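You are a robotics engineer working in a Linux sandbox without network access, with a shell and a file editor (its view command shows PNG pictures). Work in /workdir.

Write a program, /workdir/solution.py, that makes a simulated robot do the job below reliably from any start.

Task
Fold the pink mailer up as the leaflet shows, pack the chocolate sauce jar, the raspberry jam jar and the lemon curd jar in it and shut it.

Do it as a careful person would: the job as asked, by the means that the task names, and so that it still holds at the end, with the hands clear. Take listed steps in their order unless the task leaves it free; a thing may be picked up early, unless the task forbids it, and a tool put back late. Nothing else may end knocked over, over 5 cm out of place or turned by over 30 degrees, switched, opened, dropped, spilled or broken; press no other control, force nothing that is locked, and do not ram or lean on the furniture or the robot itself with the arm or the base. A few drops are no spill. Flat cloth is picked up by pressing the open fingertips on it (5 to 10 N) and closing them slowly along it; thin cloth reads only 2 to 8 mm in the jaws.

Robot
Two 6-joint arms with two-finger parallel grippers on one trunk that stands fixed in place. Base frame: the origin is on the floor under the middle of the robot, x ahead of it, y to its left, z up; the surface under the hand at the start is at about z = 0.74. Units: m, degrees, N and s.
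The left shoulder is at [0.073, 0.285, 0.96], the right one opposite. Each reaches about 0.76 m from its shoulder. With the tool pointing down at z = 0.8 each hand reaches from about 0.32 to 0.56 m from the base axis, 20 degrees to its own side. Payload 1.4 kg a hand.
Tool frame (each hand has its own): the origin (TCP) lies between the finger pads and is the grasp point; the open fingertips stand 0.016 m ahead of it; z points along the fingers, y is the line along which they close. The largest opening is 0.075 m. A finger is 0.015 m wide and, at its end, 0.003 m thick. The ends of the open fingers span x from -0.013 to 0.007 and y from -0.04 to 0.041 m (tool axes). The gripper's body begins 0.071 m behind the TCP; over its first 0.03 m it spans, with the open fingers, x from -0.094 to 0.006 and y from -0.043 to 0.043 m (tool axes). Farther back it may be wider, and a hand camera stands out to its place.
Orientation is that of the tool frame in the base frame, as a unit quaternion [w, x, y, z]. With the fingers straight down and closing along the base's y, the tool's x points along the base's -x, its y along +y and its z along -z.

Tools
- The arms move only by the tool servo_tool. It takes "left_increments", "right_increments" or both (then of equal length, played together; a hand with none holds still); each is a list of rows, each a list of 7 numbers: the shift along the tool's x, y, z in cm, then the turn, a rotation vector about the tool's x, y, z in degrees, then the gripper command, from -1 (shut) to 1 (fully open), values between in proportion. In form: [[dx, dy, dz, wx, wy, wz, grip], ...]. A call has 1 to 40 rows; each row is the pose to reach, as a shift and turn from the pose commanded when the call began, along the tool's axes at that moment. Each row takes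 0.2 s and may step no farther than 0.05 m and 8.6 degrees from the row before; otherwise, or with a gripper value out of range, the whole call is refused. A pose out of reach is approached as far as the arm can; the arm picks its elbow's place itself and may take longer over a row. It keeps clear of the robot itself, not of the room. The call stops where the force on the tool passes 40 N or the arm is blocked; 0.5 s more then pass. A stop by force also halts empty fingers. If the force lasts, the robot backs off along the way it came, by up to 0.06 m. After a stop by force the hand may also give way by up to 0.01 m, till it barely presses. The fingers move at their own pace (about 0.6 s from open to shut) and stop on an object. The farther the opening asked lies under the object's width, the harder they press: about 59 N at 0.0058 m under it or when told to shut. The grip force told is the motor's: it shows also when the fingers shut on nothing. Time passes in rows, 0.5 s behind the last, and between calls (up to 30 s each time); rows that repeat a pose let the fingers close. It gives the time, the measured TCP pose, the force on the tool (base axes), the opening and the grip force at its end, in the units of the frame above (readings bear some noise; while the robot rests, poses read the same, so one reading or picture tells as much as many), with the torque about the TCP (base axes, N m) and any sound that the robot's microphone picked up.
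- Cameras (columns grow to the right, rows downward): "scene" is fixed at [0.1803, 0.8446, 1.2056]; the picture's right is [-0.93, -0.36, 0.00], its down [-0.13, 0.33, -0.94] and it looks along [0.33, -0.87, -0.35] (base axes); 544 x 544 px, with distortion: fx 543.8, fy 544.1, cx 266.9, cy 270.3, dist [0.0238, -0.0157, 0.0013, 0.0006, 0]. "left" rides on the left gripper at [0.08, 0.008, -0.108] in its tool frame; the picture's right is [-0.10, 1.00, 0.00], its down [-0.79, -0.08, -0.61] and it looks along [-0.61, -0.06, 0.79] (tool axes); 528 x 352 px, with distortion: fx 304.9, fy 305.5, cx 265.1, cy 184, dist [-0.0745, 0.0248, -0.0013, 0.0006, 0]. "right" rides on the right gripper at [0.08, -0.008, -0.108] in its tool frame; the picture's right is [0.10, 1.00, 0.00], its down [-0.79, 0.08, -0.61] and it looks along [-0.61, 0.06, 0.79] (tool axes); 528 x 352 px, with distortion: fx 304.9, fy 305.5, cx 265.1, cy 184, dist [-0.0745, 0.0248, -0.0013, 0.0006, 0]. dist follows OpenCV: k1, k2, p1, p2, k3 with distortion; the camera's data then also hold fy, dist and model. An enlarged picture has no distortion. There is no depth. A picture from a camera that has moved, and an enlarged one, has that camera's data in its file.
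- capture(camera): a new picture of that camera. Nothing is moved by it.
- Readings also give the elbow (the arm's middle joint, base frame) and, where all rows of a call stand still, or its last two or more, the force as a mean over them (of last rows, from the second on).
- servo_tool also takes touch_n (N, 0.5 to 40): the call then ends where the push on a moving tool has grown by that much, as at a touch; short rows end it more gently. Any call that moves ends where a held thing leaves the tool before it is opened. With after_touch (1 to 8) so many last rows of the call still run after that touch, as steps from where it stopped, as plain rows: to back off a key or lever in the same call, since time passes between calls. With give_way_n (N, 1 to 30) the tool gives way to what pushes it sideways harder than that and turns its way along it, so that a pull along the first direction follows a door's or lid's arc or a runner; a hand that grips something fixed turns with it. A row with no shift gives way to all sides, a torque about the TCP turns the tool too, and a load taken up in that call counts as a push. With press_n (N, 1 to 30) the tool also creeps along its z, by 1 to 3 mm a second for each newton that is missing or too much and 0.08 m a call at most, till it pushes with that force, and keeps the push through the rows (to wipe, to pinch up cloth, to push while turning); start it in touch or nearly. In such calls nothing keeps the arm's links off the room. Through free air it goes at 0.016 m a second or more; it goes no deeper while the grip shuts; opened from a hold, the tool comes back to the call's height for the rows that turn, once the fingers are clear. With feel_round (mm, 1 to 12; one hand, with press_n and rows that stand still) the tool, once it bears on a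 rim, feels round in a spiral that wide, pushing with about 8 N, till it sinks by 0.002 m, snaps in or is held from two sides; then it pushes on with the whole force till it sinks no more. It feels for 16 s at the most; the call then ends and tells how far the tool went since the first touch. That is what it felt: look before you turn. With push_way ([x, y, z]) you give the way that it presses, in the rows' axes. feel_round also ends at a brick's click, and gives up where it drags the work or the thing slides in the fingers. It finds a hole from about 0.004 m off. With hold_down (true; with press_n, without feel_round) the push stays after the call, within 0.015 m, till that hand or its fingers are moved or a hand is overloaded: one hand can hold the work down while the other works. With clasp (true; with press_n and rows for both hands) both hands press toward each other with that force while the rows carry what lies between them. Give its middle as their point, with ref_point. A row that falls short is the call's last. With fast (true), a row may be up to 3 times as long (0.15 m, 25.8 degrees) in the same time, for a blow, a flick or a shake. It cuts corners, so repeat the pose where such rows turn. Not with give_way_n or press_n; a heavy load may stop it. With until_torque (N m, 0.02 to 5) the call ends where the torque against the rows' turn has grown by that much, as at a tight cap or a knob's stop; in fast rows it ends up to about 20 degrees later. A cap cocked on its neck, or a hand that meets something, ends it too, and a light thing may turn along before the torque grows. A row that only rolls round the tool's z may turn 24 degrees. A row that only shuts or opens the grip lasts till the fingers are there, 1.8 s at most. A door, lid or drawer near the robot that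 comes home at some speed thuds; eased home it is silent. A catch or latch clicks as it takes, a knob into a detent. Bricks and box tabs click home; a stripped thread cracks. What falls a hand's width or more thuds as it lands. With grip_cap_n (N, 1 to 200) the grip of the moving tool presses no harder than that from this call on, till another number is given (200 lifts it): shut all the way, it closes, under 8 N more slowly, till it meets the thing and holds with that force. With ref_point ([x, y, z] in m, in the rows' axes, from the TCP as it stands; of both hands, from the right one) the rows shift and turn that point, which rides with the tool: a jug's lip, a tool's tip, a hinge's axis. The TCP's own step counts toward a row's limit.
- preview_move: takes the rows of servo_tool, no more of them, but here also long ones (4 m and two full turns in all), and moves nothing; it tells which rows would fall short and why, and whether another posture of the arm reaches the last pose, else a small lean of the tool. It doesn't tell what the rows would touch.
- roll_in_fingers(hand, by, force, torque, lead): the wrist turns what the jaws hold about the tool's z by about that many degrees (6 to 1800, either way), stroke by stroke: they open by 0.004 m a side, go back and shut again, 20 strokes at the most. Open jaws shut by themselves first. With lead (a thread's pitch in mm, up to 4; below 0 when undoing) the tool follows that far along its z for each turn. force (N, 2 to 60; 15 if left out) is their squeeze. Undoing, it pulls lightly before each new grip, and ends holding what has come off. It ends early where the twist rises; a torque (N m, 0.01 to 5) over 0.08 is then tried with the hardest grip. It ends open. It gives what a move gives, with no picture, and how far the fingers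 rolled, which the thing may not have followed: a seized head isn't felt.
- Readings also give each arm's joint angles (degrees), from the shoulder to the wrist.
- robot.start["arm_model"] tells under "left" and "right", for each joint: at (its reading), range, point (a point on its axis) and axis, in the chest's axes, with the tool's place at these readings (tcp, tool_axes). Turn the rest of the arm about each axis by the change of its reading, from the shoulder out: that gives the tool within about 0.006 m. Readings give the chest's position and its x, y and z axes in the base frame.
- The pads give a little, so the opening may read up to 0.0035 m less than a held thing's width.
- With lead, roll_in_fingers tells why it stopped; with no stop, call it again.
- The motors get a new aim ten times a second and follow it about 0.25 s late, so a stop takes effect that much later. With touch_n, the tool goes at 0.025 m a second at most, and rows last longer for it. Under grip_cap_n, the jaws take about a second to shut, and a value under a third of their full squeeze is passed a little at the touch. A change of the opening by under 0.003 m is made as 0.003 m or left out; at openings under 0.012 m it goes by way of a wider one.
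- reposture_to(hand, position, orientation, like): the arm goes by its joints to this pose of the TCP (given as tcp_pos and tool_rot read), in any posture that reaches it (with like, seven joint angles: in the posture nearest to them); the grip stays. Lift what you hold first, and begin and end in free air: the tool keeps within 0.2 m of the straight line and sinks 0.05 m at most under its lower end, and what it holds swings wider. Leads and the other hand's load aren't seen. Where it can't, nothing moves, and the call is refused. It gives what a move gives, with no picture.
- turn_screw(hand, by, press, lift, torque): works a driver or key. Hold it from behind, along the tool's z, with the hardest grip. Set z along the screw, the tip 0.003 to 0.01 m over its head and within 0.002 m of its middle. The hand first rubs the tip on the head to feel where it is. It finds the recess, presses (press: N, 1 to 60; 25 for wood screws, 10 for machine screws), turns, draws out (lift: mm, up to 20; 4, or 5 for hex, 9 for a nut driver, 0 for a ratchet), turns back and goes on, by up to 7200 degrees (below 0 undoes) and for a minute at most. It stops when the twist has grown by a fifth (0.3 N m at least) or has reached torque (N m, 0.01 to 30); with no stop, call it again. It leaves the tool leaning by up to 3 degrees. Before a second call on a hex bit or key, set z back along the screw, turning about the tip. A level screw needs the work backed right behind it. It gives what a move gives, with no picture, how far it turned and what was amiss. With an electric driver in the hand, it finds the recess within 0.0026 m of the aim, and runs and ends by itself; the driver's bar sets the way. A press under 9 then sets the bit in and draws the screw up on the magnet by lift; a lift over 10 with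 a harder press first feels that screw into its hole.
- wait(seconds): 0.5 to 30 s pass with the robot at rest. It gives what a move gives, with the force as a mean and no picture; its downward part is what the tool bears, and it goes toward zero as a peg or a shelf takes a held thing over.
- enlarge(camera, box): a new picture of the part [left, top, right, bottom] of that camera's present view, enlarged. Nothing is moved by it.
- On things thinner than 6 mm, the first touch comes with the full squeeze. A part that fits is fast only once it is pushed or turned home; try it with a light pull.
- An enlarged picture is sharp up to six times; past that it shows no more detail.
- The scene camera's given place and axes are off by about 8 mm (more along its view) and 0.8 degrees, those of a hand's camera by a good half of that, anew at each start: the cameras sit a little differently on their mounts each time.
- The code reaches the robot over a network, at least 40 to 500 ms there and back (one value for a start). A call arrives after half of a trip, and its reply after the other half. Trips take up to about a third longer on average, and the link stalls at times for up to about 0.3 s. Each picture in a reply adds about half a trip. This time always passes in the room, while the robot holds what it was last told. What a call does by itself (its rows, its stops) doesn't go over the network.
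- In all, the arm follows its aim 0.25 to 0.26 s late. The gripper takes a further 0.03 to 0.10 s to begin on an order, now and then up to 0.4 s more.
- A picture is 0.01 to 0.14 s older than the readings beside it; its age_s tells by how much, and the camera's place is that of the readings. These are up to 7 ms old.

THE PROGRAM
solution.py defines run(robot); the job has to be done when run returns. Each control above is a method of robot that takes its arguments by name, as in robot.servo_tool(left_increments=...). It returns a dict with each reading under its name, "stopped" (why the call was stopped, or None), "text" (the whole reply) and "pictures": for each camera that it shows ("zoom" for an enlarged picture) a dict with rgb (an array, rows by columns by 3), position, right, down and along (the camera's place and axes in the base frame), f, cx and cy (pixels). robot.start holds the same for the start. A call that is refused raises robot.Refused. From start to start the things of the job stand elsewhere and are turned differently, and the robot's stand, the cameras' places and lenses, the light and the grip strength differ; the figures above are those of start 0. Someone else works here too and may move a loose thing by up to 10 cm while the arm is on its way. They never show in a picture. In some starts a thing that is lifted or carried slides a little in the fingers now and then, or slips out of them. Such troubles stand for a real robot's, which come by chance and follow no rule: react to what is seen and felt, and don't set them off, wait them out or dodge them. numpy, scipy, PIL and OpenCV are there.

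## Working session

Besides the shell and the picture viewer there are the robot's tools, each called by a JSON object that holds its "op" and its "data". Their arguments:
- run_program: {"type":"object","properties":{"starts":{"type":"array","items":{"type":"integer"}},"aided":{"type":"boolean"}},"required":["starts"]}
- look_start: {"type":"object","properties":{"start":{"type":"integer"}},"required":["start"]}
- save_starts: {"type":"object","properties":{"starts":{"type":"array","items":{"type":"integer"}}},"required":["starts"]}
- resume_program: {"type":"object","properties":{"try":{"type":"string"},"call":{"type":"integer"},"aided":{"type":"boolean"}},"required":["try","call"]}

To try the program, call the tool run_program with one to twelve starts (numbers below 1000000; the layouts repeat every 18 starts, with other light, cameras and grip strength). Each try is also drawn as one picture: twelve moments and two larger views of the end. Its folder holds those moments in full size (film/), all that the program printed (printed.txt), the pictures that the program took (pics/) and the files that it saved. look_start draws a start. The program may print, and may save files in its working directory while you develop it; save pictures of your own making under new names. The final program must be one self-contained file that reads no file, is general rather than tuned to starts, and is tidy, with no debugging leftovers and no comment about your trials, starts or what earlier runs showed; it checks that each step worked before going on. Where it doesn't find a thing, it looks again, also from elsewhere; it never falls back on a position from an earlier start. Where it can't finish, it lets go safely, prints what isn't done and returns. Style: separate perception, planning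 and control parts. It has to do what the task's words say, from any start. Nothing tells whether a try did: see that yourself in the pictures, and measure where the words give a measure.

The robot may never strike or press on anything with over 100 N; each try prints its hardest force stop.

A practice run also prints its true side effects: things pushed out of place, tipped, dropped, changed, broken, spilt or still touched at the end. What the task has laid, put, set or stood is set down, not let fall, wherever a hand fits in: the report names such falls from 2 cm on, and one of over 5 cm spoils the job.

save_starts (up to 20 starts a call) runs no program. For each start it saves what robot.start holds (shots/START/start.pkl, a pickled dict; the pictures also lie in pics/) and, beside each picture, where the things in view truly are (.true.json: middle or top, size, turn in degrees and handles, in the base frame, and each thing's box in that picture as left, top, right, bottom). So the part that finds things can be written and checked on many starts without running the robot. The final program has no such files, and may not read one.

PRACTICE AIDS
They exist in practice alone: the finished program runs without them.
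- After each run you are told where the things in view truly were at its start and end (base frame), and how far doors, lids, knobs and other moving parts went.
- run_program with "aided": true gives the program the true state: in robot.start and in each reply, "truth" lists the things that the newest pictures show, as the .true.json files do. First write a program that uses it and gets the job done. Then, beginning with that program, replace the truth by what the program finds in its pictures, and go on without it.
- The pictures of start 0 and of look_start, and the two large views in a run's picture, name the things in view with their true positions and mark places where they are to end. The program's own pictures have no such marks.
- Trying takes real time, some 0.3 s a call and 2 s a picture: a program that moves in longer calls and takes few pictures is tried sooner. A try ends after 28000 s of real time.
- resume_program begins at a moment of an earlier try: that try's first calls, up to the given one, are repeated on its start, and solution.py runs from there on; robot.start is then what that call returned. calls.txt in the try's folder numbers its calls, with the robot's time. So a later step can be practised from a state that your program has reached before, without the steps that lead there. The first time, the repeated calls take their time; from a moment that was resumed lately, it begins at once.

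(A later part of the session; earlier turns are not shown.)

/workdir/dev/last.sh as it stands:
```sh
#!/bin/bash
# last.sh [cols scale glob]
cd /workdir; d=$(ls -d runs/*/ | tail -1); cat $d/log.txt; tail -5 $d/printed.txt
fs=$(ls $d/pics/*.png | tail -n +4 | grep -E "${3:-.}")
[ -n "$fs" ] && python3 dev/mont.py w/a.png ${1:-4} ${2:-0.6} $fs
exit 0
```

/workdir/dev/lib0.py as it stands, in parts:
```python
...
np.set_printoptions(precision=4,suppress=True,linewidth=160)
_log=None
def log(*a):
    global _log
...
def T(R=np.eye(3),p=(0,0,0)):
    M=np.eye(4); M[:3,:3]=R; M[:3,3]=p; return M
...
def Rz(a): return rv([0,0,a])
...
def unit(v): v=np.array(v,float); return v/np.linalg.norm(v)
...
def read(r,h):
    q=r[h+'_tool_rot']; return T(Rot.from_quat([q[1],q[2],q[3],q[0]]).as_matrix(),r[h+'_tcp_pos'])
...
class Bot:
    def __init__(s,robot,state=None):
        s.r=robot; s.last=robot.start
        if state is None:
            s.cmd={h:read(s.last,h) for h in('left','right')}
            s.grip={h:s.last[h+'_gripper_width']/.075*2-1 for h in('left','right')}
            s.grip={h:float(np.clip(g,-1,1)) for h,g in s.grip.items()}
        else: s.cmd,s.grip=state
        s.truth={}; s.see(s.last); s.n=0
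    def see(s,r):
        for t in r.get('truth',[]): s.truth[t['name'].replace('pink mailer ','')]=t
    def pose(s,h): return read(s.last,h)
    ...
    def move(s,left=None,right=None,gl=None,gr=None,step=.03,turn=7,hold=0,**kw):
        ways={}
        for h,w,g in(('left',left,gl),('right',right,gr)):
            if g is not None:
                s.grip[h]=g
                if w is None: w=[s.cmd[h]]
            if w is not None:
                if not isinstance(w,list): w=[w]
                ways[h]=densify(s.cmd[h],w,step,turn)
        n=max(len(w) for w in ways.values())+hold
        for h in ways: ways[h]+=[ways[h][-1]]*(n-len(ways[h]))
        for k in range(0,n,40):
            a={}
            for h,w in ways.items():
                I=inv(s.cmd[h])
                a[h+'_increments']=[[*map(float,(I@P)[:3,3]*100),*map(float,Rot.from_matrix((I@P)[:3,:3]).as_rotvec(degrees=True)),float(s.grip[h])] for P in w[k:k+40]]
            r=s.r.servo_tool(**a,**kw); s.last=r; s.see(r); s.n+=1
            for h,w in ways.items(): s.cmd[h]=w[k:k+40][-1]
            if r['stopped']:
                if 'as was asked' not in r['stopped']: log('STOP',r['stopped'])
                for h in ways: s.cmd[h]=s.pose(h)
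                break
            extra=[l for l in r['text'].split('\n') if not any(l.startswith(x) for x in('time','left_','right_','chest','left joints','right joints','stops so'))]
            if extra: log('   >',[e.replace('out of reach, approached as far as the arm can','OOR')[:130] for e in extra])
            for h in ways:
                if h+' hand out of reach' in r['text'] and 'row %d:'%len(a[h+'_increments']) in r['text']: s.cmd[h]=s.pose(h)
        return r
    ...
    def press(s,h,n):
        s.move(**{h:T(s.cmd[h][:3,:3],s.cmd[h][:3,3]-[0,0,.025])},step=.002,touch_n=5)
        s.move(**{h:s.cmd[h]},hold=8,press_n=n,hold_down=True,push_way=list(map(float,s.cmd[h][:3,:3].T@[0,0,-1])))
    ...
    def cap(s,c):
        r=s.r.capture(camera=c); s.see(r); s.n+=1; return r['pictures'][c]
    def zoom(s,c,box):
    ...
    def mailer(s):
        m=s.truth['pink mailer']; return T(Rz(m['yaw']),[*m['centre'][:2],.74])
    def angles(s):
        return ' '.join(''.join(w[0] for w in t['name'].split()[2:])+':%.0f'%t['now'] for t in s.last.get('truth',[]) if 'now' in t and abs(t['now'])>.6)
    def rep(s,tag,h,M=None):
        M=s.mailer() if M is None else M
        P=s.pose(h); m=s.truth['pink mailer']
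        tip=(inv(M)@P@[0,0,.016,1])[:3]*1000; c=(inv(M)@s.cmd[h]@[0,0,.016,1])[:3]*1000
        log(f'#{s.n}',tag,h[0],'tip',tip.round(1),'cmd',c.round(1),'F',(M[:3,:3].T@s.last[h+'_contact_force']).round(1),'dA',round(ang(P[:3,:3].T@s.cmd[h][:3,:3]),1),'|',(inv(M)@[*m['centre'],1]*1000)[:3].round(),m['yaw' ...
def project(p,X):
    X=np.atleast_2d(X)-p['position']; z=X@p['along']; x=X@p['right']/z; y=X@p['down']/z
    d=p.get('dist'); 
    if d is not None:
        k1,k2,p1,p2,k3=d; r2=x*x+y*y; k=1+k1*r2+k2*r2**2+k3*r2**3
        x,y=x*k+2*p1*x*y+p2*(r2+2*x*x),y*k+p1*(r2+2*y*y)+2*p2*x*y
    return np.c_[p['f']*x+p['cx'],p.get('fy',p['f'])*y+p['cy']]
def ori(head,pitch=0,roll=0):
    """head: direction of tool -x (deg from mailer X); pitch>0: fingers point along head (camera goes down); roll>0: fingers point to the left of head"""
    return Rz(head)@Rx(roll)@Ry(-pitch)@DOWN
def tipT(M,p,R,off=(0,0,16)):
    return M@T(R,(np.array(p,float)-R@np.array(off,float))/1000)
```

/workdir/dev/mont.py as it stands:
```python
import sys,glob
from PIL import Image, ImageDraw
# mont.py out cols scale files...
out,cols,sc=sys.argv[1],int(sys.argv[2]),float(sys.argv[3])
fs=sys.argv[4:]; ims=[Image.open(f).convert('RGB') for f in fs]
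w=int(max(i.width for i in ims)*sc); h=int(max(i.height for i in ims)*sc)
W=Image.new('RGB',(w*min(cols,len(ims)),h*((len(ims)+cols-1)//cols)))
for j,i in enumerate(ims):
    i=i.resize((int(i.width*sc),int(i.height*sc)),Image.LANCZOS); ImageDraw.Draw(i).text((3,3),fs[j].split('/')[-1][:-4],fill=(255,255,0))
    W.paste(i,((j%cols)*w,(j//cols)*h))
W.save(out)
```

```bash
cd /workdir; cat > w/top.py <<'E'
import sys; sys.path.insert(0,'dev')
from lib0 import *
import cv2
S=.0034; xs=np.arange(.95,0.0,-S); ys=np.arange(.55,-.62,-S)
X,Y=np.meshgrid(xs,ys,indexing='ij'); P=np.c_[X.ravel(),Y.ravel(),np.full(X.size,.742)]
tiles=[]
for k in range(18):
    s=pickle.load(open(f'shots/{k}/start.pkl','rb')); out=np.zeros(X.shape+(3,),np.uint8)
    for c in('scene',):
        p=dict(s['pictures'][c]); uv=project(p,P).astype(np.float32).reshape(X.shape+(2,))
        out=cv2.remap(p['rgb'],uv[...,0],uv[...,1],cv2.INTER_LINEAR)
    px=lambda x,y:(int((.55-y)/S),int((.95-x)/S))
    for x in(.2,.4,.6,.8): cv2.line(out,px(x,.55),px(x,-.62),(0,255,255),1)
    for y in(-.4,-.2,0,.2,.4): cv2.line(out,px(.95,y),px(0,y),(0,255,255),1)
    th={}
    for c in('scene','left','right'):
        for t in json.load(open(f'shots/{k}/pics/000_{c}.true.json'))['things']: th[t['name']]=t
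    print(k,[(n[:4],t['centre'][:2]) for n,t in th.items() if 'jar' in n])
    for n,t in th.items():
        if 'jar' in n: cv2.circle(out,px(*t['centre'][:2]),7,(0,0,255),2)
    cv2.putText(out,str(k),(5,20),0,.7,(255,255,255),2); tiles.append(out)
cv2.imwrite('w/a.png',np.vstack([np.hstack(tiles[i:i+6]) for i in(0,6,12)])[...,::-1])
E
python3 w/top.py
```

```text
0 [('choc', [0.418, -0.403]), ('rasp', [0.463, 0.165]), ('lemo', [0.548, -0.35])]
1 [('choc', [0.517, -0.195]), ('rasp', [0.444, 0.39]), ('lemo', [0.612, -0.186])]
2 [('choc', [0.558, -0.131]), ('rasp', [0.402, 0.393]), ('lemo', [0.413, -0.25])]
3 [('choc', [0.438, -0.284]), ('rasp', [0.566, 0.319]), ('lemo', [0.668, -0.158])]
4 [('choc', [0.501, -0.276]), ('rasp', [0.463, 0.165]), ('lemo', [0.639, -0.221])]
5 [('choc', [0.579, -0.252]), ('rasp', [0.323, 0.317]), ('lemo', [0.363, -0.368])]
6 [('choc', [0.478, -0.391]), ('rasp', [0.448, 0.233]), ('lemo', [0.565, -0.253])]
7 [('choc', [0.476, -0.276]), ('rasp', [0.366, 0.314]), ('lemo', [0.587, -0.261])]
8 [('choc', [0.445, -0.166]), ('rasp', [0.532, 0.355]), ('lemo', [0.673, -0.127])]
9 [('choc', [0.465, -0.246]), ('rasp', [0.472, 0.331]), ('lemo', [0.571, -0.195])]
10 [('choc', [0.477, -0.53]), ('rasp', [0.398, 0.117]), ('lemo', [0.627, -0.243])]
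11 [('choc', [0.43, -0.247]), ('rasp', [0.458, 0.316]), ('lemo', [0.513, -0.184])]
12 [('choc', [0.552, -0.286]), ('rasp', [0.473, 0.301]), ('lemo', [0.482, -0.317])]
13 [('choc', [0.37, -0.36]), ('rasp', [0.45, 0.22]), ('lemo', [0.547, -0.295])]
14 [('choc', [0.583, -0.331]), ('rasp', [0.507, 0.206]), ('lemo', [0.492, -0.293])]
15 [('choc', [0.478, -0.273]), ('rasp', [0.485, 0.124]), ('lemo', [0.496, -0.522])]
16 [('choc', [0.397, -0.354]), ('rasp', [0.487, 0.166]), ('lemo', [0.531, -0.318])]
17 [('choc', [0.574, -0.261]), ('rasp', [0.471, 0.467]), ('lemo', [0.489, -0.231])]
```

View /workdir/w/a.png

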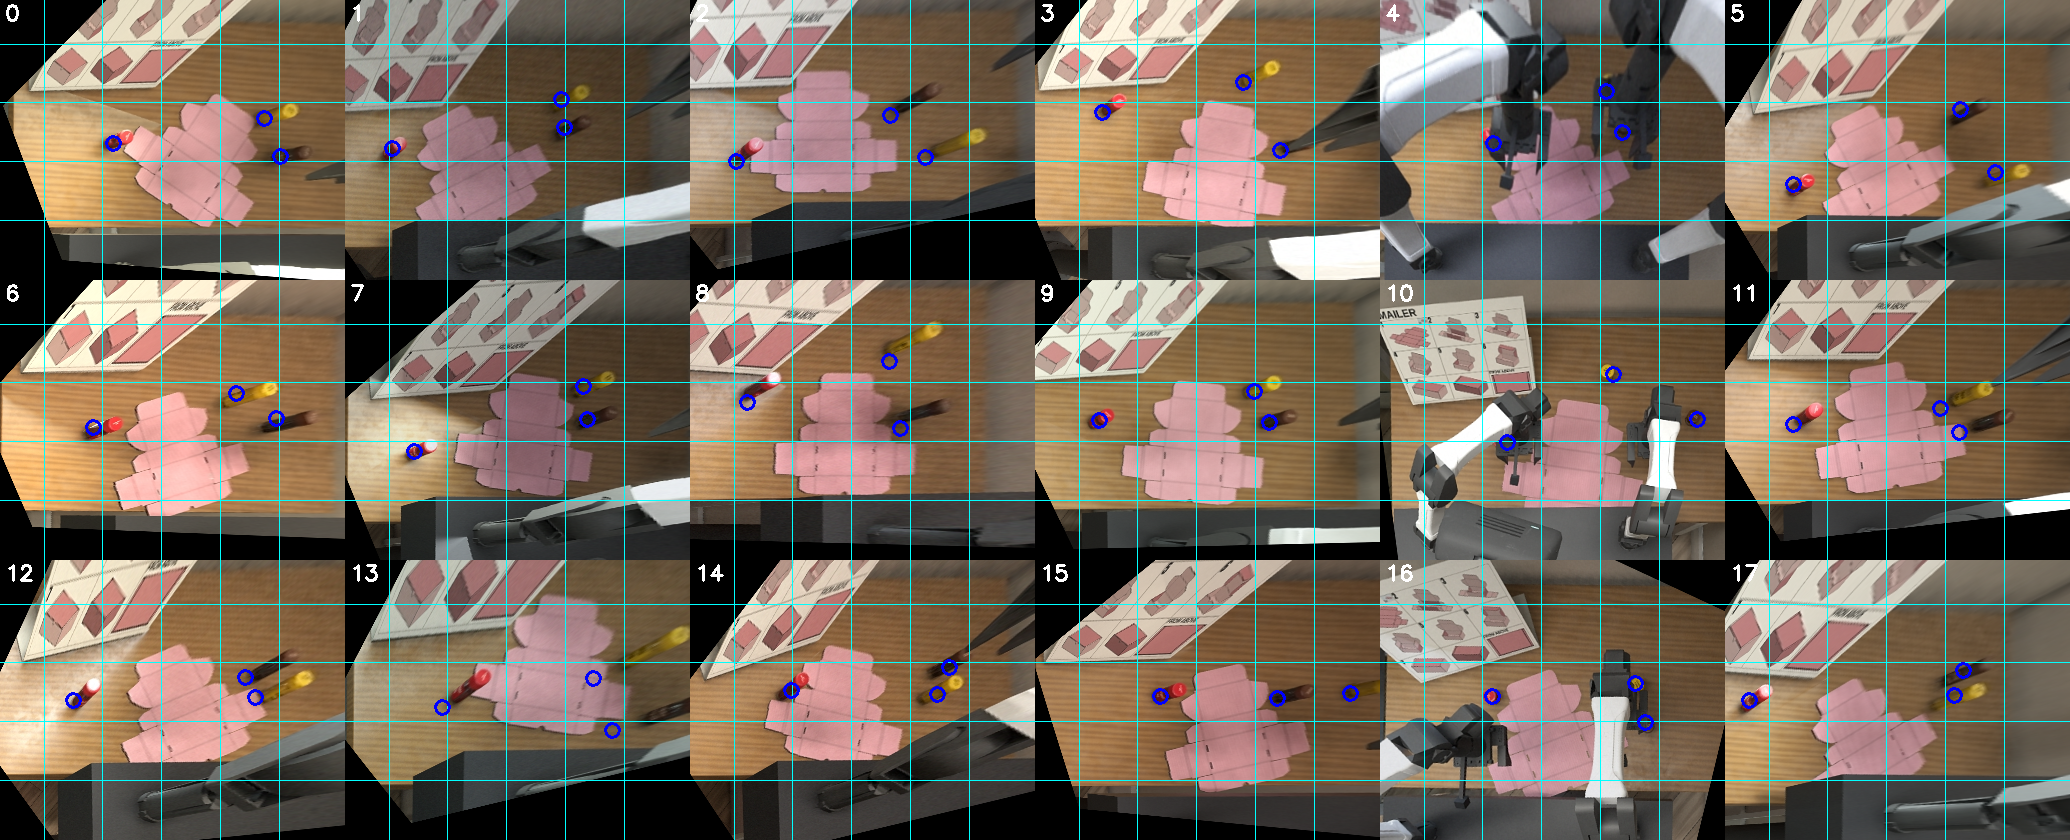

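```bash
cd /workdir; cat > dev/kin.py <<'E'
from lib0 import *
BASE={'left':np.array([.0602,.3,.96]),'right':np.array([.0602,-.3,.96])}
LO=np.array([-148,-88,2,-88,2,-118.]); HI=np.array([173,118,175,88,178,118.])
def ik(h,G):
    x,z=G[:3,0],G[:3,2]; W=G[:3,3]-.1663*z-.044*x; d=W-BASE[h]
    az=np.arctan2(d[1],d[0]); u=np.array([np.cos(az),np.sin(az),0]); n=np.array([-u[1],u[0],0]); up=np.array([0,0,1.])
    j6=np.arccos(np.clip(-z@n,-1,1)); sg=np.arctan2(z@u,z[2])%(2*np.pi)
    d5=np.sin(sg)*u+np.cos(sg)*up; P5=W-.074*d5; S=BASE[h]+.02*u
    a,b=(P5-S)@u,(P5-S)[2]; r=np.hypot(a,b); L1,L2=.2641,.2521
    c=np.clip((r*r-L1*L1-L2*L2)/(2*L1*L2),-1,1); e=np.arccos(c)
    j2=np.arctan2(a,b)-np.arctan2(L2*np.sin(e),L1+L2*np.cos(e)); j3=e+np.radians(13.74)
    j5=sg-j2-j3; x0=np.cos(sg)*u-np.sin(sg)*up; j7=np.arctan2(np.cross(x0,x)@-z,x0@x)
    E=S+L1*(np.sin(j2)*u+np.cos(j2)*up)
    return np.degrees([-az,j2,j3,j5,j6,j7]),(L1+L2-r)*1000,np.array([S,E,P5,W])
def margin(h,G):
    q,sl,_=ik(h,G); m=np.minimum(q-LO,HI-q)
    return 'slack%4.0f J5 %4.0f J6 %4.0f J7 %4.0f'%(sl,q[3],q[4],q[5])+(' !!' if sl<8 or m.min()<4 else '')
def canon(x0=.35,y0=0,yaw=-90): return T(Rz(yaw),[x0,y0,.74])
if __name__=='__main__':
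    for k in(0,14,5):
        s=pickle.load(open(f'/workdir/shots/{k}/start.pkl','rb'))
        for h in BASE: print(ik(h,read(s,h))[0].round(1),s[h+'_joint angles'],s['arm_model'][h]['range'][0])
    B=(0,37.5,16);A=(0,-37.5,16)
    for x0 in(.32,.35,.38):
        M=canon(x0); print(x0)
        for p in(0,20,30):
            print(' front',p,[margin('left',tipT(M,[-35,-48,0],ori(0,p,-r),B)) for r in(0,35)])
        for p in(10,20,30):
            print(' wing',p,[margin('left',tipT(M,[-75,172,0],ori(90,p,r),A)) for r in(0,35)])
        for p in(0,20):
            print(' side',p,[margin('left',tipT(M,[-162,0,0],ori(90,p,r),A)) for r in(0,35)])
E
cd dev; python3 kin.py
```

```text
[48.4 25.5 79.6 74.6 90.1 48.3] [48.4, 25.5, 0.0, 79.4, 74.7, 90.1, 48.4] [-148.0, 173.0]
[ 5.5  6.5 95.3 78.4 90.1  5.8] [-5.5, 6.4, 0.0, 95.3, 78.3, 89.9, -5.8] [-148.0, 173.0]
[30.7 15.7 93.2 70.7 90.1 30.9] [30.7, 15.6, 0.0, 93.2, 70.7, 90.2, 30.9] [-148.0, 173.0]
[41.8 25.2 80.8 73.7 89.2 41.8] [-41.8, 25.1, 0.0, 80.9, 73.6, 90.8, -41.8] [-148.0, 173.0]
[33.3 19.7 83.3 77.  89.6 33.1] [33.4, 19.7, 0.0, 83.3, 77.0, 89.6, 33.2] [-148.0, 173.0]
[-9.6 20.7 86.6 72.7 90.4 -9.7] [9.6, 20.7, 0.0, 86.6, 72.7, 89.7, 9.7] [-148.0, 173.0]
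0.32
 front 0 ['slack 179 J5   32 J6   90 J7  -29', 'slack  83 J5   70 J6   65 J7  -48']
 front 20 ['slack 255 J5    6 J6   79 J7  -34', 'slack 140 J5   50 J6   52 J7  -48']
 front 30 ['slack 290 J5   -8 J6   71 J7  -35', 'slack 171 J5   38 J6   46 J7  -47']
 wing 10 ['slack  65 J5   42 J6   94 J7   23', 'slack -16 J5   91 J6  124 J7   35 !!']
 wing 20 ['slack 106 J5   25 J6   98 J7   23', 'slack  22 J5   66 J6  130 J7   31']
 wing 30 ['slack 147 J5    7 J6  103 J7   23', 'slack  63 J5   43 J6  134 J7   26']
 side 0 ['slack 214 J5   27 J6   90 J7   18', 'slack 138 J5   57 J6  118 J7   40']
 side 20 ['slack 298 J5   -0 J6   98 J7   22', 'slack 204 J5   35 J6  129 J7   38']
0.35
 front 0 ['slack 164 J5   34 J6   90 J7  -33', 'slack  61 J5   76 J6   66 J7  -51']
 front 20 ['slack 235 J5    9 J6   77 J7  -38', 'slack 114 J5   56 J6   53 J7  -51']
 front 30 ['slack 269 J5   -4 J6   70 J7  -40', 'slack 143 J5   45 J6   46 J7  -51']
 wing 10 ['slack  37 J5   49 J6   94 J7   21', 'slack -40 J5   90 J6  125 J7   33 !!']
 wing 20 ['slack  79 J5   30 J6   98 J7   22', 'slack  -1 J5   81 J6  130 J7   29 !!']
 wing 30 ['slack 120 J5   11 J6  102 J7   22', 'slack  42 J5   46 J6  134 J7   23']
 side 0 ['slack 186 J5   31 J6   90 J7   17', 'slack 114 J5   60 J6  119 J7   38']
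 side 20 ['slack 270 J5    2 J6   97 J7   19', 'slack 185 J5   34 J6  129 J7   34']
0.38
 front 0 ['slack 147 J5   36 J6   90 J7  -37', 'slack  38 J5   83 J6   68 J7  -54']
 front 20 ['slack 214 J5   13 J6   76 J7  -42', 'slack  88 J5   62 J6   54 J7  -54']
 front 30 ['slack 245 J5    1 J6   68 J7  -44', 'slack 115 J5   52 J6   47 J7  -54']
 wing 10 ['slack   9 J5   60 J6   93 J7   20', 'slack -64 J5   89 J6  125 J7   31 !!']
 wing 20 ['slack  52 J5   36 J6   97 J7   21', 'slack -24 J5   79 J6  130 J7   26 !!']
 wing 30 ['slack  93 J5   16 J6  101 J7   20', 'slack  19 J5   52 J6  134 J7   20']
 side 0 ['slack 157 J5   35 J6   90 J7   15', 'slack  90 J5   63 J6  120 J7   35']
 side 20 ['slack 243 J5    5 J6   96 J7   18', 'slack 164 J5   35 J6  130 J7   30']
```

```bash
cd /workdir
cat > dev/lib1.py <<'E'
from kin import *
HAND={-1:'left',1:'right'}
def load(robot,run): return Bot(robot,pickle.load(open(f'/workdir/runs/{run}/state.pkl','rb')))
def save(b): pickle.dump((b.cmd,b.grip),open('state.pkl','wb'))
def P(M,s,p,head,pitch=0,roll=0,off=(0,0,16)):
    """pose written for the left side (s=-1), mirrored for s=+1"""
    if s<0: return tipT(M,p,ori(head,pitch,roll),off)
    return tipT(M,[-p[0],p[1],p[2]],ori(180-head,pitch,-roll),(off[0],-off[1],off[2]))
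def tipof(b,M,s,off=(0,0,16)):
    return b.tip(HAND[s],M,(off[0],-s*off[1],off[2]))*[-s,1,1]
def mv(b,s,G,g=None,**k):
    h=HAND[s]; return b.move(**{h:G,'g'+h[0]:g},**k)
def rep(b,M,s,t,off=(0,0,16)):
    h=HAND[s]; m=b.truth['pink mailer']
    log(f'#{b.n}',t,h[0],tipof(b,M,s,off).round(0),'w%.0f/%.0f'%(b.last[h+'_gripper_width']*1e3,b.last[h+'_grasp_force']),'F',(M[:3,:3].T@b.last[h+'_contact_force']).round(0),b.angles(),(inv(M)@[*m['centre'],1]*1000)[:3].round(),m['yaw'])
def flip(b,M,s,edge,head,pitch,sg,press=28,cap=14,top=35):
    """edge: (X,Y) of pad A; sg=+1 if the crease lies left of head"""
    h=HAND[s]; A=(0,-sg*37.5,16); B=(0,sg*37.5,16)
    G=lambda p,f,o: P(M,s,p,head,pitch,-sg*f,o)
    ax=(M[:3,:3]@Rz(head if s<0 else 180-head))[:,0]*sg*-s
    mom=lambda: b.last[h+'_moment']@ax
    fz=lambda: b.last[h+'_contact_force'][2]
    mv(b,s,G([*edge,70],-8,A),1); mv(b,s,G([*edge,16],-8,A),step=.015)
    mv(b,s,G([*edge,-10],-8,A),step=.002,touch_n=5)
    pa=tipof(b,M,s,A); log('z0',pa); pa[2]-=12
    mv(b,s,G(pa,-8,A),step=.003); rep(b,M,s,'pre',A)
    pa[2]-=np.clip((press-fz())*12/max(fz(),8),0,22)
    mv(b,s,G(pa,-8,A),step=.003); rep(b,M,s,'press %.2f'%mom(),A)
    for f in np.arange(-7,5,1.):
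        mv(b,s,G(pa,f,A))
        if mom()>-.1: break
    rep(b,M,s,f'level{f} %.2f'%mom(),A)
    mv(b,s,None,-1,hold=2,grip_cap_n=cap); rep(b,M,s,'close',B)
    pb=(inv(M)@b.cmd[h]@[0,-s*sg*.0375,.016,1])[:3]*1000*[-s,1,1]
    for f in list(np.arange(f+6,top-2,7))+[top]:
        Bc=(0,sg*b.last[h+'_gripper_width']*500,16)
        pb[:2]=tipof(b,M,s,Bc)[:2]; pb[2]-=np.clip((press-fz())*.5,-3,4)
        mv(b,s,G(pb,f,Bc),turn=7); rep(b,M,s,f'roll{f}',Bc)
        if b.last[h+'_gripper_width']<.03: break
    mv(b,s,G(pb+[0,0,6],8,Bc),turn=7); rep(b,M,s,'back',Bc)
    pb[2]=tipof(b,M,s,Bc)[2]+6
    mv(b,s,G(pb,5,Bc),step=.008); mv(b,s,G(pb,5,B),1,step=.004); rep(b,M,s,'open',B)
    pb[2]=80; mv(b,s,G(pb,0,B),step=.02); rep(b,M,s,'up',B)
def hold(b,M,s,p,head=0,pitch=25,roll=0,n=18,z=120):
    mv(b,s,P(M,s,[*p,z],head,pitch,roll)); mv(b,s,P(M,s,[*p,20],head,pitch,roll),step=.02); b.press(HAND[s],n); rep(b,M,s,'hold')
def rise(b,s,dz):
    h=HAND[s]; G=b.pose(h); G[2,3]+=dz/1000; b.cmd[h]=b.cmd[h]; mv(b,s,G,step=.02)
def park(b,s):
    mv(b,s,P(canon(.34),s,[-250,-20,200],60,15))
E
cat > solution.py <<'E'
import sys; sys.path.insert(0,'/workdir/dev')
from lib1 import *
def run(robot):
    b=load(robot,'017_start14'); M=b.mailer()
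    rise(b,1,120); park(b,1); rise(b,-1,70)
    mv(b,-1,P(M,-1,[-35,-60,110],0,20),0); mv(b,-1,P(M,-1,[-35,-60,30],0,20),step=.015)
    mv(b,-1,None,-1,hold=2,grip_cap_n=15)
    C=canon(.34); mv(b,-1,P(C,-1,[-35,-60,30],0,20),step=.015,turn=3); rep(b,C,-1,'dragged')
    mv(b,-1,None,0,hold=2); rise(b,-1,100); park(b,-1); b.cap('left')
    M=b.mailer()
    flip(b,M,1,(-149,182),90,25,-1,press=24,cap=12)
    b.cap('right')
    save(b)
E
```

```text
(no output)
```

{"op": "resume_program", "data": {"try": "017_start14", "call": 135, "aided": true}}

```text
start 14: the program ran to its end; ended at 466 s after 27 calls; force stops 0; side effects: none; picture: runs/018_start14/film.png
truly, at the start (base frame, m): pink mailer middle [0.387, 0.033, 0.741], turned -104.0 degrees; chocolate sauce jar middle [0.583, -0.331, 0.759], turned 115.0 degrees; pink mailer inside top [0.391, 0.032, 0.743], turned -104.0 degrees; raspberry jam jar middle [0.507, 0.206, 0.759], turned 16.0 degrees; lemon curd jar middle [0.492, -0.293, 0.759], turned 2.0 degrees; pink mailer left front ear middle [0.332, 0.175, 0.741], turned to -0.0 degrees (shut 90.0, open 0.0); pink mailer front wall middle [0.302, 0.054, 0.741], turned to 0.0 degrees (shut 90.0, open 0.0); pink mailer left outer wall middle [0.419, 0.164, 0.741], turned to -0.0 degrees (shut 90.0, open 0.0); pink mailer left wall top middle [0.427, 0.198, 0.741], turned to 0.0 degrees (shut 90.0, open 0.0); pink mailer left inner wall middle [0.435, 0.232, 0.741], turned to 0.0 degrees (shut 90.0, open 0.0); pink mailer left back ear middle [0.501, 0.134, 0.741], turned to 0.0 degrees (shut 90.0, open 0.0); pink mailer back wall middle [0.473, 0.012, 0.741], turned to -0.0 degrees (shut 90.0, open 0.0); pink mailer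 right front ear middle [0.274, -0.068, 0.741], turned to -0.0 degrees (shut 90.0, open 0.0); pink mailer right outer wall middle [0.356, -0.098, 0.741], turned to -0.0 degrees (shut 90.0, open 0.0); pink mailer right wall top middle [0.348, -0.132, 0.741], turned to 0.0 degrees (shut 90.0, open 0.0); pink mailer left lid wing middle [0.584, 0.104, 0.741], turned to 0.0 degrees (shut 90.0, open 0.0)
truly, at the end (base frame, m): pink mailer middle [0.361, -0.002, 0.742], turned -85.0 degrees; chocolate sauce jar middle [0.583, -0.331, 0.759], turned 115.0 degrees; pink mailer inside top [0.365, -0.002, 0.743], turned -85.0 degrees; raspberry jam jar middle [0.524, 0.205, 0.759], turned 14.0 degrees; lemon curd jar middle [0.492, -0.293, 0.759], turned 2.0 degrees; pink mailer right lid wing middle [0.546, -0.101, 0.742], turned to 0.0 degrees (shut 90.0, open 0.0); pink mailer right back ear middle [0.459, -0.119, 0.742], turned to 0.2 degrees (shut 90.0, open 0.0); pink mailer lid middle [0.535, 0.014, 0.741], turned to 0.0 degrees (shut 90.0, open 0.0); pink mailer back wall middle [0.449, 0.006, 0.742], turned to -0.0 degrees (shut 90.0, open 0.0); pink mailer right outer wall middle [0.373, -0.137, 0.742], turned to 0.0 degrees (shut 90.0, open 0.0); pink mailer tuck flap middle [0.617, 0.021, 0.742], turned to 0.2 degrees (shut 90.0, open 0.0); pink mailer right wall top middle [0.377, -0.171, 0.742], turned to -0.0 degrees (shut 90.0, open 0.0); pink mailer right inner wall middle [0.38, -0.206, 0.742], turned to -0.0 degrees (shut 90.0, open 0.0); pink mailer left inner wall middle [0.343, 0.201, 0.742], turned to -0.0 degrees (shut 90.0, open 0.0); pink mailer left front ear middle [0.287, 0.116, 0.771], turned to -5.5 degrees (shut 90.0, open 0.0); pink mailer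 left wall top middle [0.346, 0.167, 0.742], turned to -0.0 degrees (shut 90.0, open 0.0)
truly, parts that move: pink mailer left front ear turns from 90 (shut) to 0 (open) degrees: -0 at the start, -17.7 to -0 on the way, -5.5 at the end; pink mailer front wall turns from 90 (shut) to 0 (open) degrees: 0 at the start, 0 to 143.1 on the way, 83 at the end; pink mailer left outer wall turns from 90 (shut) to 0 (open) degrees: -0 at the start, -0 to 0.1 on the way, 0.1 at the end; pink mailer left wall top turns from 90 (shut) to 0 (open) degrees: 0 at the start, -0.1 to 0 on the way, -0 at the end; pink mailer left inner wall turns from 90 (shut) to 0 (open) degrees: 0 at the start, -0.1 to 0 on the way, -0 at the end; pink mailer left back ear turns from 90 (shut) to 0 (open) degrees: 0 at the start, 0 to 0.3 on the way, 0.2 at the end; pink mailer back wall turns from 90 (shut) to 0 (open) degrees: -0 at the start, -0 to 0.1 on the way, -0 at the end; pink mailer right front ear turns from 90 (shut) to 0 (open) degrees: -0 at the start, -17.7 to -0 on the way, -5.6 at the end
```

```bash
cd /workdir; dev/last.sh 2 1 'left|right' | cut -c1-150
```

```text
#7 dragged l [-33. -54.  30.] w2/33 F [0. 1. 1.] fw:90 lfe:-6 rfe:-6 [0. 7. 1.] -90.0
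z0 [-149.9206  183.8215    7.9769]
#15 pre r [-149.  186.    7.] w75/0 F [-1. -3.  8.] lfe:-6 [0. 0. 2.] -90.0
#16 press -0.62 r [-149.  186.    5.] w75/0 F [ 1. -7. 15.] lfe:-6 [0. 0. 2.] -90.0
#20 level-4.0 0.05 r [-147.  186.    4.] w75/0 F [ 3. -5. 16.] lfe:-6 [0. 0. 2.] -90.0
#21 close r [-70. 205.  14.] w38/9 F [ 2. -2. 10.] rlw:1 lfe:-6 [2. 8. 2.] -86.0
#22 roll2.0 r [-73. 221.  10.] w0/3 F [-1. -5. 10.] lfe:-6 [ 5. 20.  2.] -85.0
#23 back r [-72. 221.   8.] w0/1 F [ 0. -2.  5.] lfe:-6 [ 5. 20.  2.] -85.0
#25 open r [-82. 210.  14.] w75/0 F [ 1. -0. -1.] lfe:-6 [ 2. 14.  2.] -85.0
#26 up r [-90. 204.  71.] w75/0 F [ 1. -2. -1.] lfe:-6 [ 2. 14.  2.] -85.0
```

```bash
cd /workdir; python3 - <<'E'
s=open('dev/lib0.py').read()
s=s.replace("            for h,w in ways.items(): s.cmd[h]=w[k:k+40][-1]\n","            for h,w in ways.items(): s.cmd[h]=w[k:k+40][-1]\n            TR.append((dict(s.cmd),list(ways),{k_:v for k_,v in r.items() if k_ not in('pictures','truth')})); pickle.dump(TR,open('trace.pkl','wb'))\n")
s=s.replace("_log=None\n","_log=None; TR=[]\n",1)
open('dev/lib0.py','w').write(s)
E
cat > solution.py <<'E'
import sys; sys.path.insert(0,'/workdir/dev')
from lib1 import *
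def run(robot):
    b=Bot(robot); M=canon(.34)
    for s,p,head,pitch,roll in((-1,[-60,0],0,20,0),(1,[-100,170],90,25,0),(1,[-150,0],90,0,-25),(-1,[-100,100],90,10,20)):
        mv(b,s,P(M,s,[*p,80],head,pitch,roll),1); o=(0,37.5*np.sign(roll+.1)*-1,16)
        mv(b,s,P(M,s,[*p,25],head,pitch,roll,o)); 
        mv(b,s,P(M,s,[*p,-20],head,pitch,roll,o),step=.002,touch_n=5)
        t=tipof(b,M,s,o)
        for d in([0,0,-8],[0,0,-16],[12,0,-16],[-12,0,-16],[0,12,-16],[0,-12,-16],[0,0,-8]): mv(b,s,P(M,s,t+d,head,pitch,roll,o),step=.006)
        rise(b,s,100); park(b,s)
E
```

```text
(no output)
```

{"op": "run_program", "data": {"starts": [9], "aided": true}}

```text
start 9: the program ran to its end; ended at 84 s after 48 calls; force stops 0; side effects: none; picture: runs/019_start9/film.png
truly, at the start (base frame, m): pink mailer middle [0.32, 0.003, 0.741], turned -96.0 degrees; chocolate sauce jar middle [0.465, -0.246, 0.759], turned 82.0 degrees; pink mailer inside top [0.324, 0.003, 0.743], turned -96.0 degrees; raspberry jam jar middle [0.472, 0.331, 0.759], turned -133.0 degrees; lemon curd jar middle [0.571, -0.195, 0.759], turned -107.0 degrees; pink mailer left outer wall middle [0.333, 0.137, 0.741], turned to -0.0 degrees (shut 90.0, open 0.0); pink mailer left wall top middle [0.337, 0.172, 0.741], turned to 0.0 degrees (shut 90.0, open 0.0); pink mailer left front ear middle [0.246, 0.136, 0.741], turned to -0.0 degrees (shut 90.0, open 0.0); pink mailer left inner wall middle [0.341, 0.206, 0.741], turned to 0.0 degrees (shut 90.0, open 0.0); pink mailer left back ear middle [0.419, 0.119, 0.741], turned to 0.0 degrees (shut 90.0, open 0.0); pink mailer front wall middle [0.232, 0.012, 0.741], turned to 0.0 degrees (shut 90.0, open 0.0);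 pink mailer back wall middle [0.407, -0.006, 0.741], turned to -0.0 degrees (shut 90.0, open 0.0); pink mailer left lid wing middle [0.505, 0.1, 0.741], turned to 0.0 degrees (shut 90.0, open 0.0); pink mailer right inner wall middle [0.299, -0.2, 0.741], turned to 0.0 degrees (shut 90.0, open 0.0); pink mailer lid middle [0.493, -0.015, 0.741], turned to -0.0 degrees (shut 90.0, open 0.0); pink mailer right wall top middle [0.302, -0.166, 0.741], turned to 0.0 degrees (shut 90.0, open 0.0)
truly, at the end (base frame, m): pink mailer middle [0.324, 0.007, 0.742], turned -95.0 degrees; chocolate sauce jar middle [0.465, -0.246, 0.759], turned 82.0 degrees; pink mailer inside top [0.328, 0.006, 0.743], turned -95.0 degrees; raspberry jam jar middle [0.472, 0.331, 0.759], turned -133.0 degrees; lemon curd jar middle [0.571, -0.195, 0.759], turned -107.0 degrees; pink mailer left inner wall middle [0.342, 0.21, 0.742], turned to -0.0 degrees (shut 90.0, open 0.0); pink mailer right inner wall middle [0.306, -0.197, 0.742], turned to -0.0 degrees (shut 90.0, open 0.0); pink mailer left wall top middle [0.339, 0.176, 0.742], turned to -0.0 degrees (shut 90.0, open 0.0); pink mailer right wall top middle [0.309, -0.163, 0.742], turned to 0.7 degrees (shut 90.0, open 0.0); pink mailer left outer wall middle [0.336, 0.141, 0.742], turned to 0.0 degrees (shut 90.0, open 0.0); pink mailer right outer wall middle [0.312, -0.128, 0.742], turned to -0.0 degrees (shut 90.0, open 0.0); pink mailer left front ear middle [0.249, 0.139, 0.742], turned to 0.0 degrees (shut 90.0, open 0.0); pink mailer right back ear middle [0.4, -0.126, 0.742], turned to 0.1 degrees (shut 90.0, open 0.0); pink mailer left back ear middle [0.421, 0.123, 0.742], turned to 0.0 degrees (shut 90.0, open 0.0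); pink mailer right front ear middle [0.227, -0.11, 0.742], turned to 0.0 degrees (shut 90.0, open 0.0); pink mailer right lid wing middle [0.488, -0.124, 0.742], turned to 0.1 degrees (shut 90.0, open 0.0)
truly, parts that move: pink mailer left outer wall turns from 90 (shut) to 0 (open) degrees: -0 at the start, -0 to -0 on the way, 0 at the end; pink mailer left wall top turns from 90 (shut) to 0 (open) degrees: 0 at the start, 0 to 0 on the way, -0 at the end; pink mailer left front ear turns from 90 (shut) to 0 (open) degrees: -0 at the start, -0 to -0 on the way, 0 at the end; pink mailer left inner wall turns from 90 (shut) to 0 (open) degrees: 0 at the start, 0 to 0 on the way, -0 at the end; pink mailer left back ear turns from 90 (shut) to 0 (open) degrees: 0 at the start, 0 to 0 on the way, 0 at the end; pink mailer front wall turns from 90 (shut) to 0 (open) degrees: 0 at the start, 0 to 0 on the way, 0 at the end; pink mailer back wall turns from 90 (shut) to 0 (open) degrees: -0 at the start, -0 to -0 on the way, -0 at the end; pink mailer left lid wing turns from 90 (shut) to 0 (open) degrees: 0 at the start, 0 to 0.1 on the way, 0.1 at the end
```

```bash
cd /workdir; cat >> dev/kin.py <<'E'
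E
python3 - <<'E'
s=open('dev/kin.py').read()
s=s.replace("def margin(","""def fk(h,q):
    a,b,c,d,e,f=np.radians(q); u=np.array([np.cos(a),-np.sin(a),0]); n=np.array([-u[1],u[0],0]); up=np.array([0,0,1.])
    v=lambda t: np.sin(t)*u+np.cos(t)*up
    S=BASE[h]+.02*u; E=S+.2641*v(b); P5=E+.2521*v(b+c-np.radians(13.74)); sg=b+c+d; W=P5+.074*v(sg)
    x0=v(sg+np.pi/2); z=np.sin(e)*v(sg)-np.cos(e)*n; x=np.cos(f)*x0+np.sin(f)*np.cross(-z,x0)
    G=T(np.c_[x,np.cross(z,x),z],W+.1663*z+.044*x)
    X=np.array([-up,n,n,n,-x0,-z]); Pt=np.array([BASE[h],S,E,P5,W,W])
    return G,np.r_[np.cross(X,G[:3,3]-Pt).T,X.T]
def margin(""")
open('dev/kin.py','w').write(s)
E
cat > w/stiff.py <<'E'
import sys,glob; sys.path.insert(0,'/workdir/dev')
from kin import *
tr=pickle.load(open(sorted(glob.glob('runs/*/trace.pkl'))[-1],'rb'))
D={'left':[],'right':[]}
for cmd,hs,r in tr:
    if r['stopped']: continue
    for h in hs:
        q=ik(h,read(r,h))[0]; G,J=fk(h,q); assert np.abs(G-read(r,h)).max()<1e-3
        D[h].append(np.r_[np.radians(ik(h,cmd[h])[0]-q),-J.T@np.r_[r[h+'_contact_force'],r[h+'_moment']]])
for h,d in D.items():
    d=np.array(d)
    for j in range(6):
        A=np.c_[d[:,j],np.ones(len(d))]; c=np.linalg.lstsq(A,d[:,6+j],rcond=None)[0]
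        print(h,j,'k %.1f off %.2f res %.2f  tau range %.2f %.2f'%(*c,(A@c-d[:,6+j]).std(),d[:,6+j].min(),d[:,6+j].max()))
    print(np.c_[np.degrees(d[:,:6]),d[:,6:]].round(2)[:12])
E
python3 w/stiff.py
```

```text
left 0 k 34.2 off -0.01 res 0.31  tau range -1.05 0.89
left 1 k 57.3 off 0.56 res 0.62  tau range -0.67 3.12
left 2 k 44.3 off -0.22 res 0.59  tau range -1.46 1.84
left 3 k 13.0 off 0.04 res 0.37  tau range -1.19 0.49
left 4 k 7.0 off 0.03 res 0.13  tau range -0.27 0.46
left 5 k 6.8 off -0.01 res 0.07  tau range -0.20 0.24
[[ 0.05 -0.23  0.56 -0.17 -0.19 -0.03  0.18  0.18  0.19  0.05 -0.08  0.01]
 [-0.26  0.04  0.24 -0.28 -0.16 -0.32 -0.03  0.   -0.37 -0.29 -0.   -0.05]
 [ 0.02  1.05  0.4  -1.55 -0.09  0.12  0.38  1.38  0.07 -0.55 -0.07 -0.06]
 [ 0.07  2.17  0.64 -2.91  0.01  0.    0.29  2.57  0.59 -0.7   0.05 -0.08]
 [ 0.97  2.22  0.46 -4.36 -0.57  0.19  0.89  3.06  0.67 -0.89 -0.19 -0.01]
 [-0.12  1.43  1.69 -2.31  1.83 -0.93 -0.51  2.39  0.93 -0.34  0.46 -0.2 ]
 [-0.06  1.84  0.77 -4.69  1.79 -0.64  0.26  1.98 -0.25 -1.17  0.15 -0.18]
 [ 0.78  1.78  1.42 -1.99 -0.22  0.3   0.85  3.12  1.57 -0.12 -0.13  0.03]
 [ 0.06  1.23  0.07 -1.13 -0.18 -0.03 -0.2   0.61 -0.04 -0.28  0.14 -0.05]
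 [ 0.26 -0.61  0.17 -0.02  0.22  0.31 -0.05 -0.01 -0.07 -0.05  0.03 -0.03]
 [ 0.77 -1.01  0.83 -0.29  0.67  0.99  0.07  0.06  0.26  0.2  -0.06  0.05]
 [ 0.36 -0.18  0.68 -0.59  0.73  0.81  0.13 -0.67 -1.46 -1.19  0.07  0.12]]
right 0 k 63.9 off -0.13 res 0.32  tau range -1.61 1.59
right 1 k 70.9 off 0.09 res 0.59  tau range -0.25 3.57
right 2 k 62.7 off 0.44 res 0.46  tau range -1.06 1.77
right 3 k 7.9 off -0.18 res 0.32  tau range -0.96 0.61
right 4 k 13.3 off -0.03 res 0.11  tau range -0.62 0.25
right 5 k 9.0 off -0.02 res 0.04  tau range -0.14 0.24
[[-0.12  0.58 -0.95  0.28 -0.24 -0.18 -0.05 -0.25 -1.06 -0.83  0.02 -0.07]
 [-0.18  0.05  0.32 -0.28 -0.03 -0.07  0.34  0.61  0.22 -0.05 -0.09  0.01]
 [-0.    1.01 -0.03 -0.67 -0.01 -0.03 -0.21  2.5   1.24  0.18 -0.04 -0.04]
 [ 0.    1.95  0.03 -1.24 -0.12 -0.15 -0.24  2.17  0.6  -0.21 -0.08 -0.05]
 [-0.53  2.   -0.32 -0.3   0.2  -0.46 -0.54  2.46 -0.11 -0.82  0.05 -0.14]
 [ 1.15  1.48  0.46  0.68 -0.79  0.78  1.59  2.45  1.43  0.3  -0.31  0.17]
 [ 0.31  2.13 -0.28 -2.02 -1.07  0.19  0.62  2.4   0.02 -0.82 -0.24  0.01]
 [-0.01  1.14  0.61  2.52 -0.02 -0.36 -0.28  1.98  1.6   0.61  0.22 -0.12]
 [ 0.32  0.91 -0.58  1.86  0.09  0.12  0.36  0.39 -0.3  -0.34 -0.11  0.05]
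 [ 0.2  -0.12 -0.47  0.23 -0.06  0.12  0.09  0.03  0.11  0.11 -0.03 -0.01]
 [-0.11  0.82 -1.18  0.81  0.02 -0.16 -0.   -0.15 -0.47 -0.27 -0.   -0.  ]
 [-0.19  0.35 -0.5   0.41  0.1  -0.13 -0.13  0.04 -0.39 -0.35  0.05 -0.06]]
```

```bash
cd /workdir
cat >> dev/lib1.py <<'E'
SH=[]
def shot(b,h,tag=''):
    r=b.r.capture(camera=h); b.see(r); b.n+=1
    SH.append(dict(h=h,tag=tag,pic=r['pictures'][h],read={k:v for k,v in b.last.items() if k not in('pictures','truth')},keys=list(r),truth=dict(b.truth),cmd=dict(b.cmd)))
    pickle.dump(SH,open('shots.pkl','wb'))
E
cat > solution.py <<'E'
import sys; sys.path.insert(0,'/workdir/dev')
from lib1 import *
def run(robot):
    b=Bot(robot); M=b.mailer(); C=canon(.34); rng=np.random.default_rng(1)
    rise(b,-1,30); rise(b,1,30); park(b,1); park(b,-1)
    for s in(-1,1):
        h=HAND[s]; k=0
        while k<16:
            head=rng.uniform(-20,130); pitch=rng.uniform(-25,25); roll=rng.uniform(-30,30); R=ori(head,pitch,roll)
            tgt=np.array([rng.uniform(-100,0),rng.uniform(-20,130),0]); d=R@unit([-.35,0,.94]); z=rng.uniform(230,330)
            cam=tgt-d*z/-d[2]; tip=cam-R@[80,0,-124]
            G=P(C,s,tip,head,pitch,roll)
            if tip[2]<85 or '!' in margin(h,G) or tip[0]>40 or G[0,3]<.25: continue
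            W=ik(h,G)[2][3]
            if W[1]*s>.3 or W[1]*s<-.08: continue
            mv(b,s,G,[1,-1][k%2],hold=1); shot(b,h); k+=1
        park(b,s)
E
```

```text
(no output)
```

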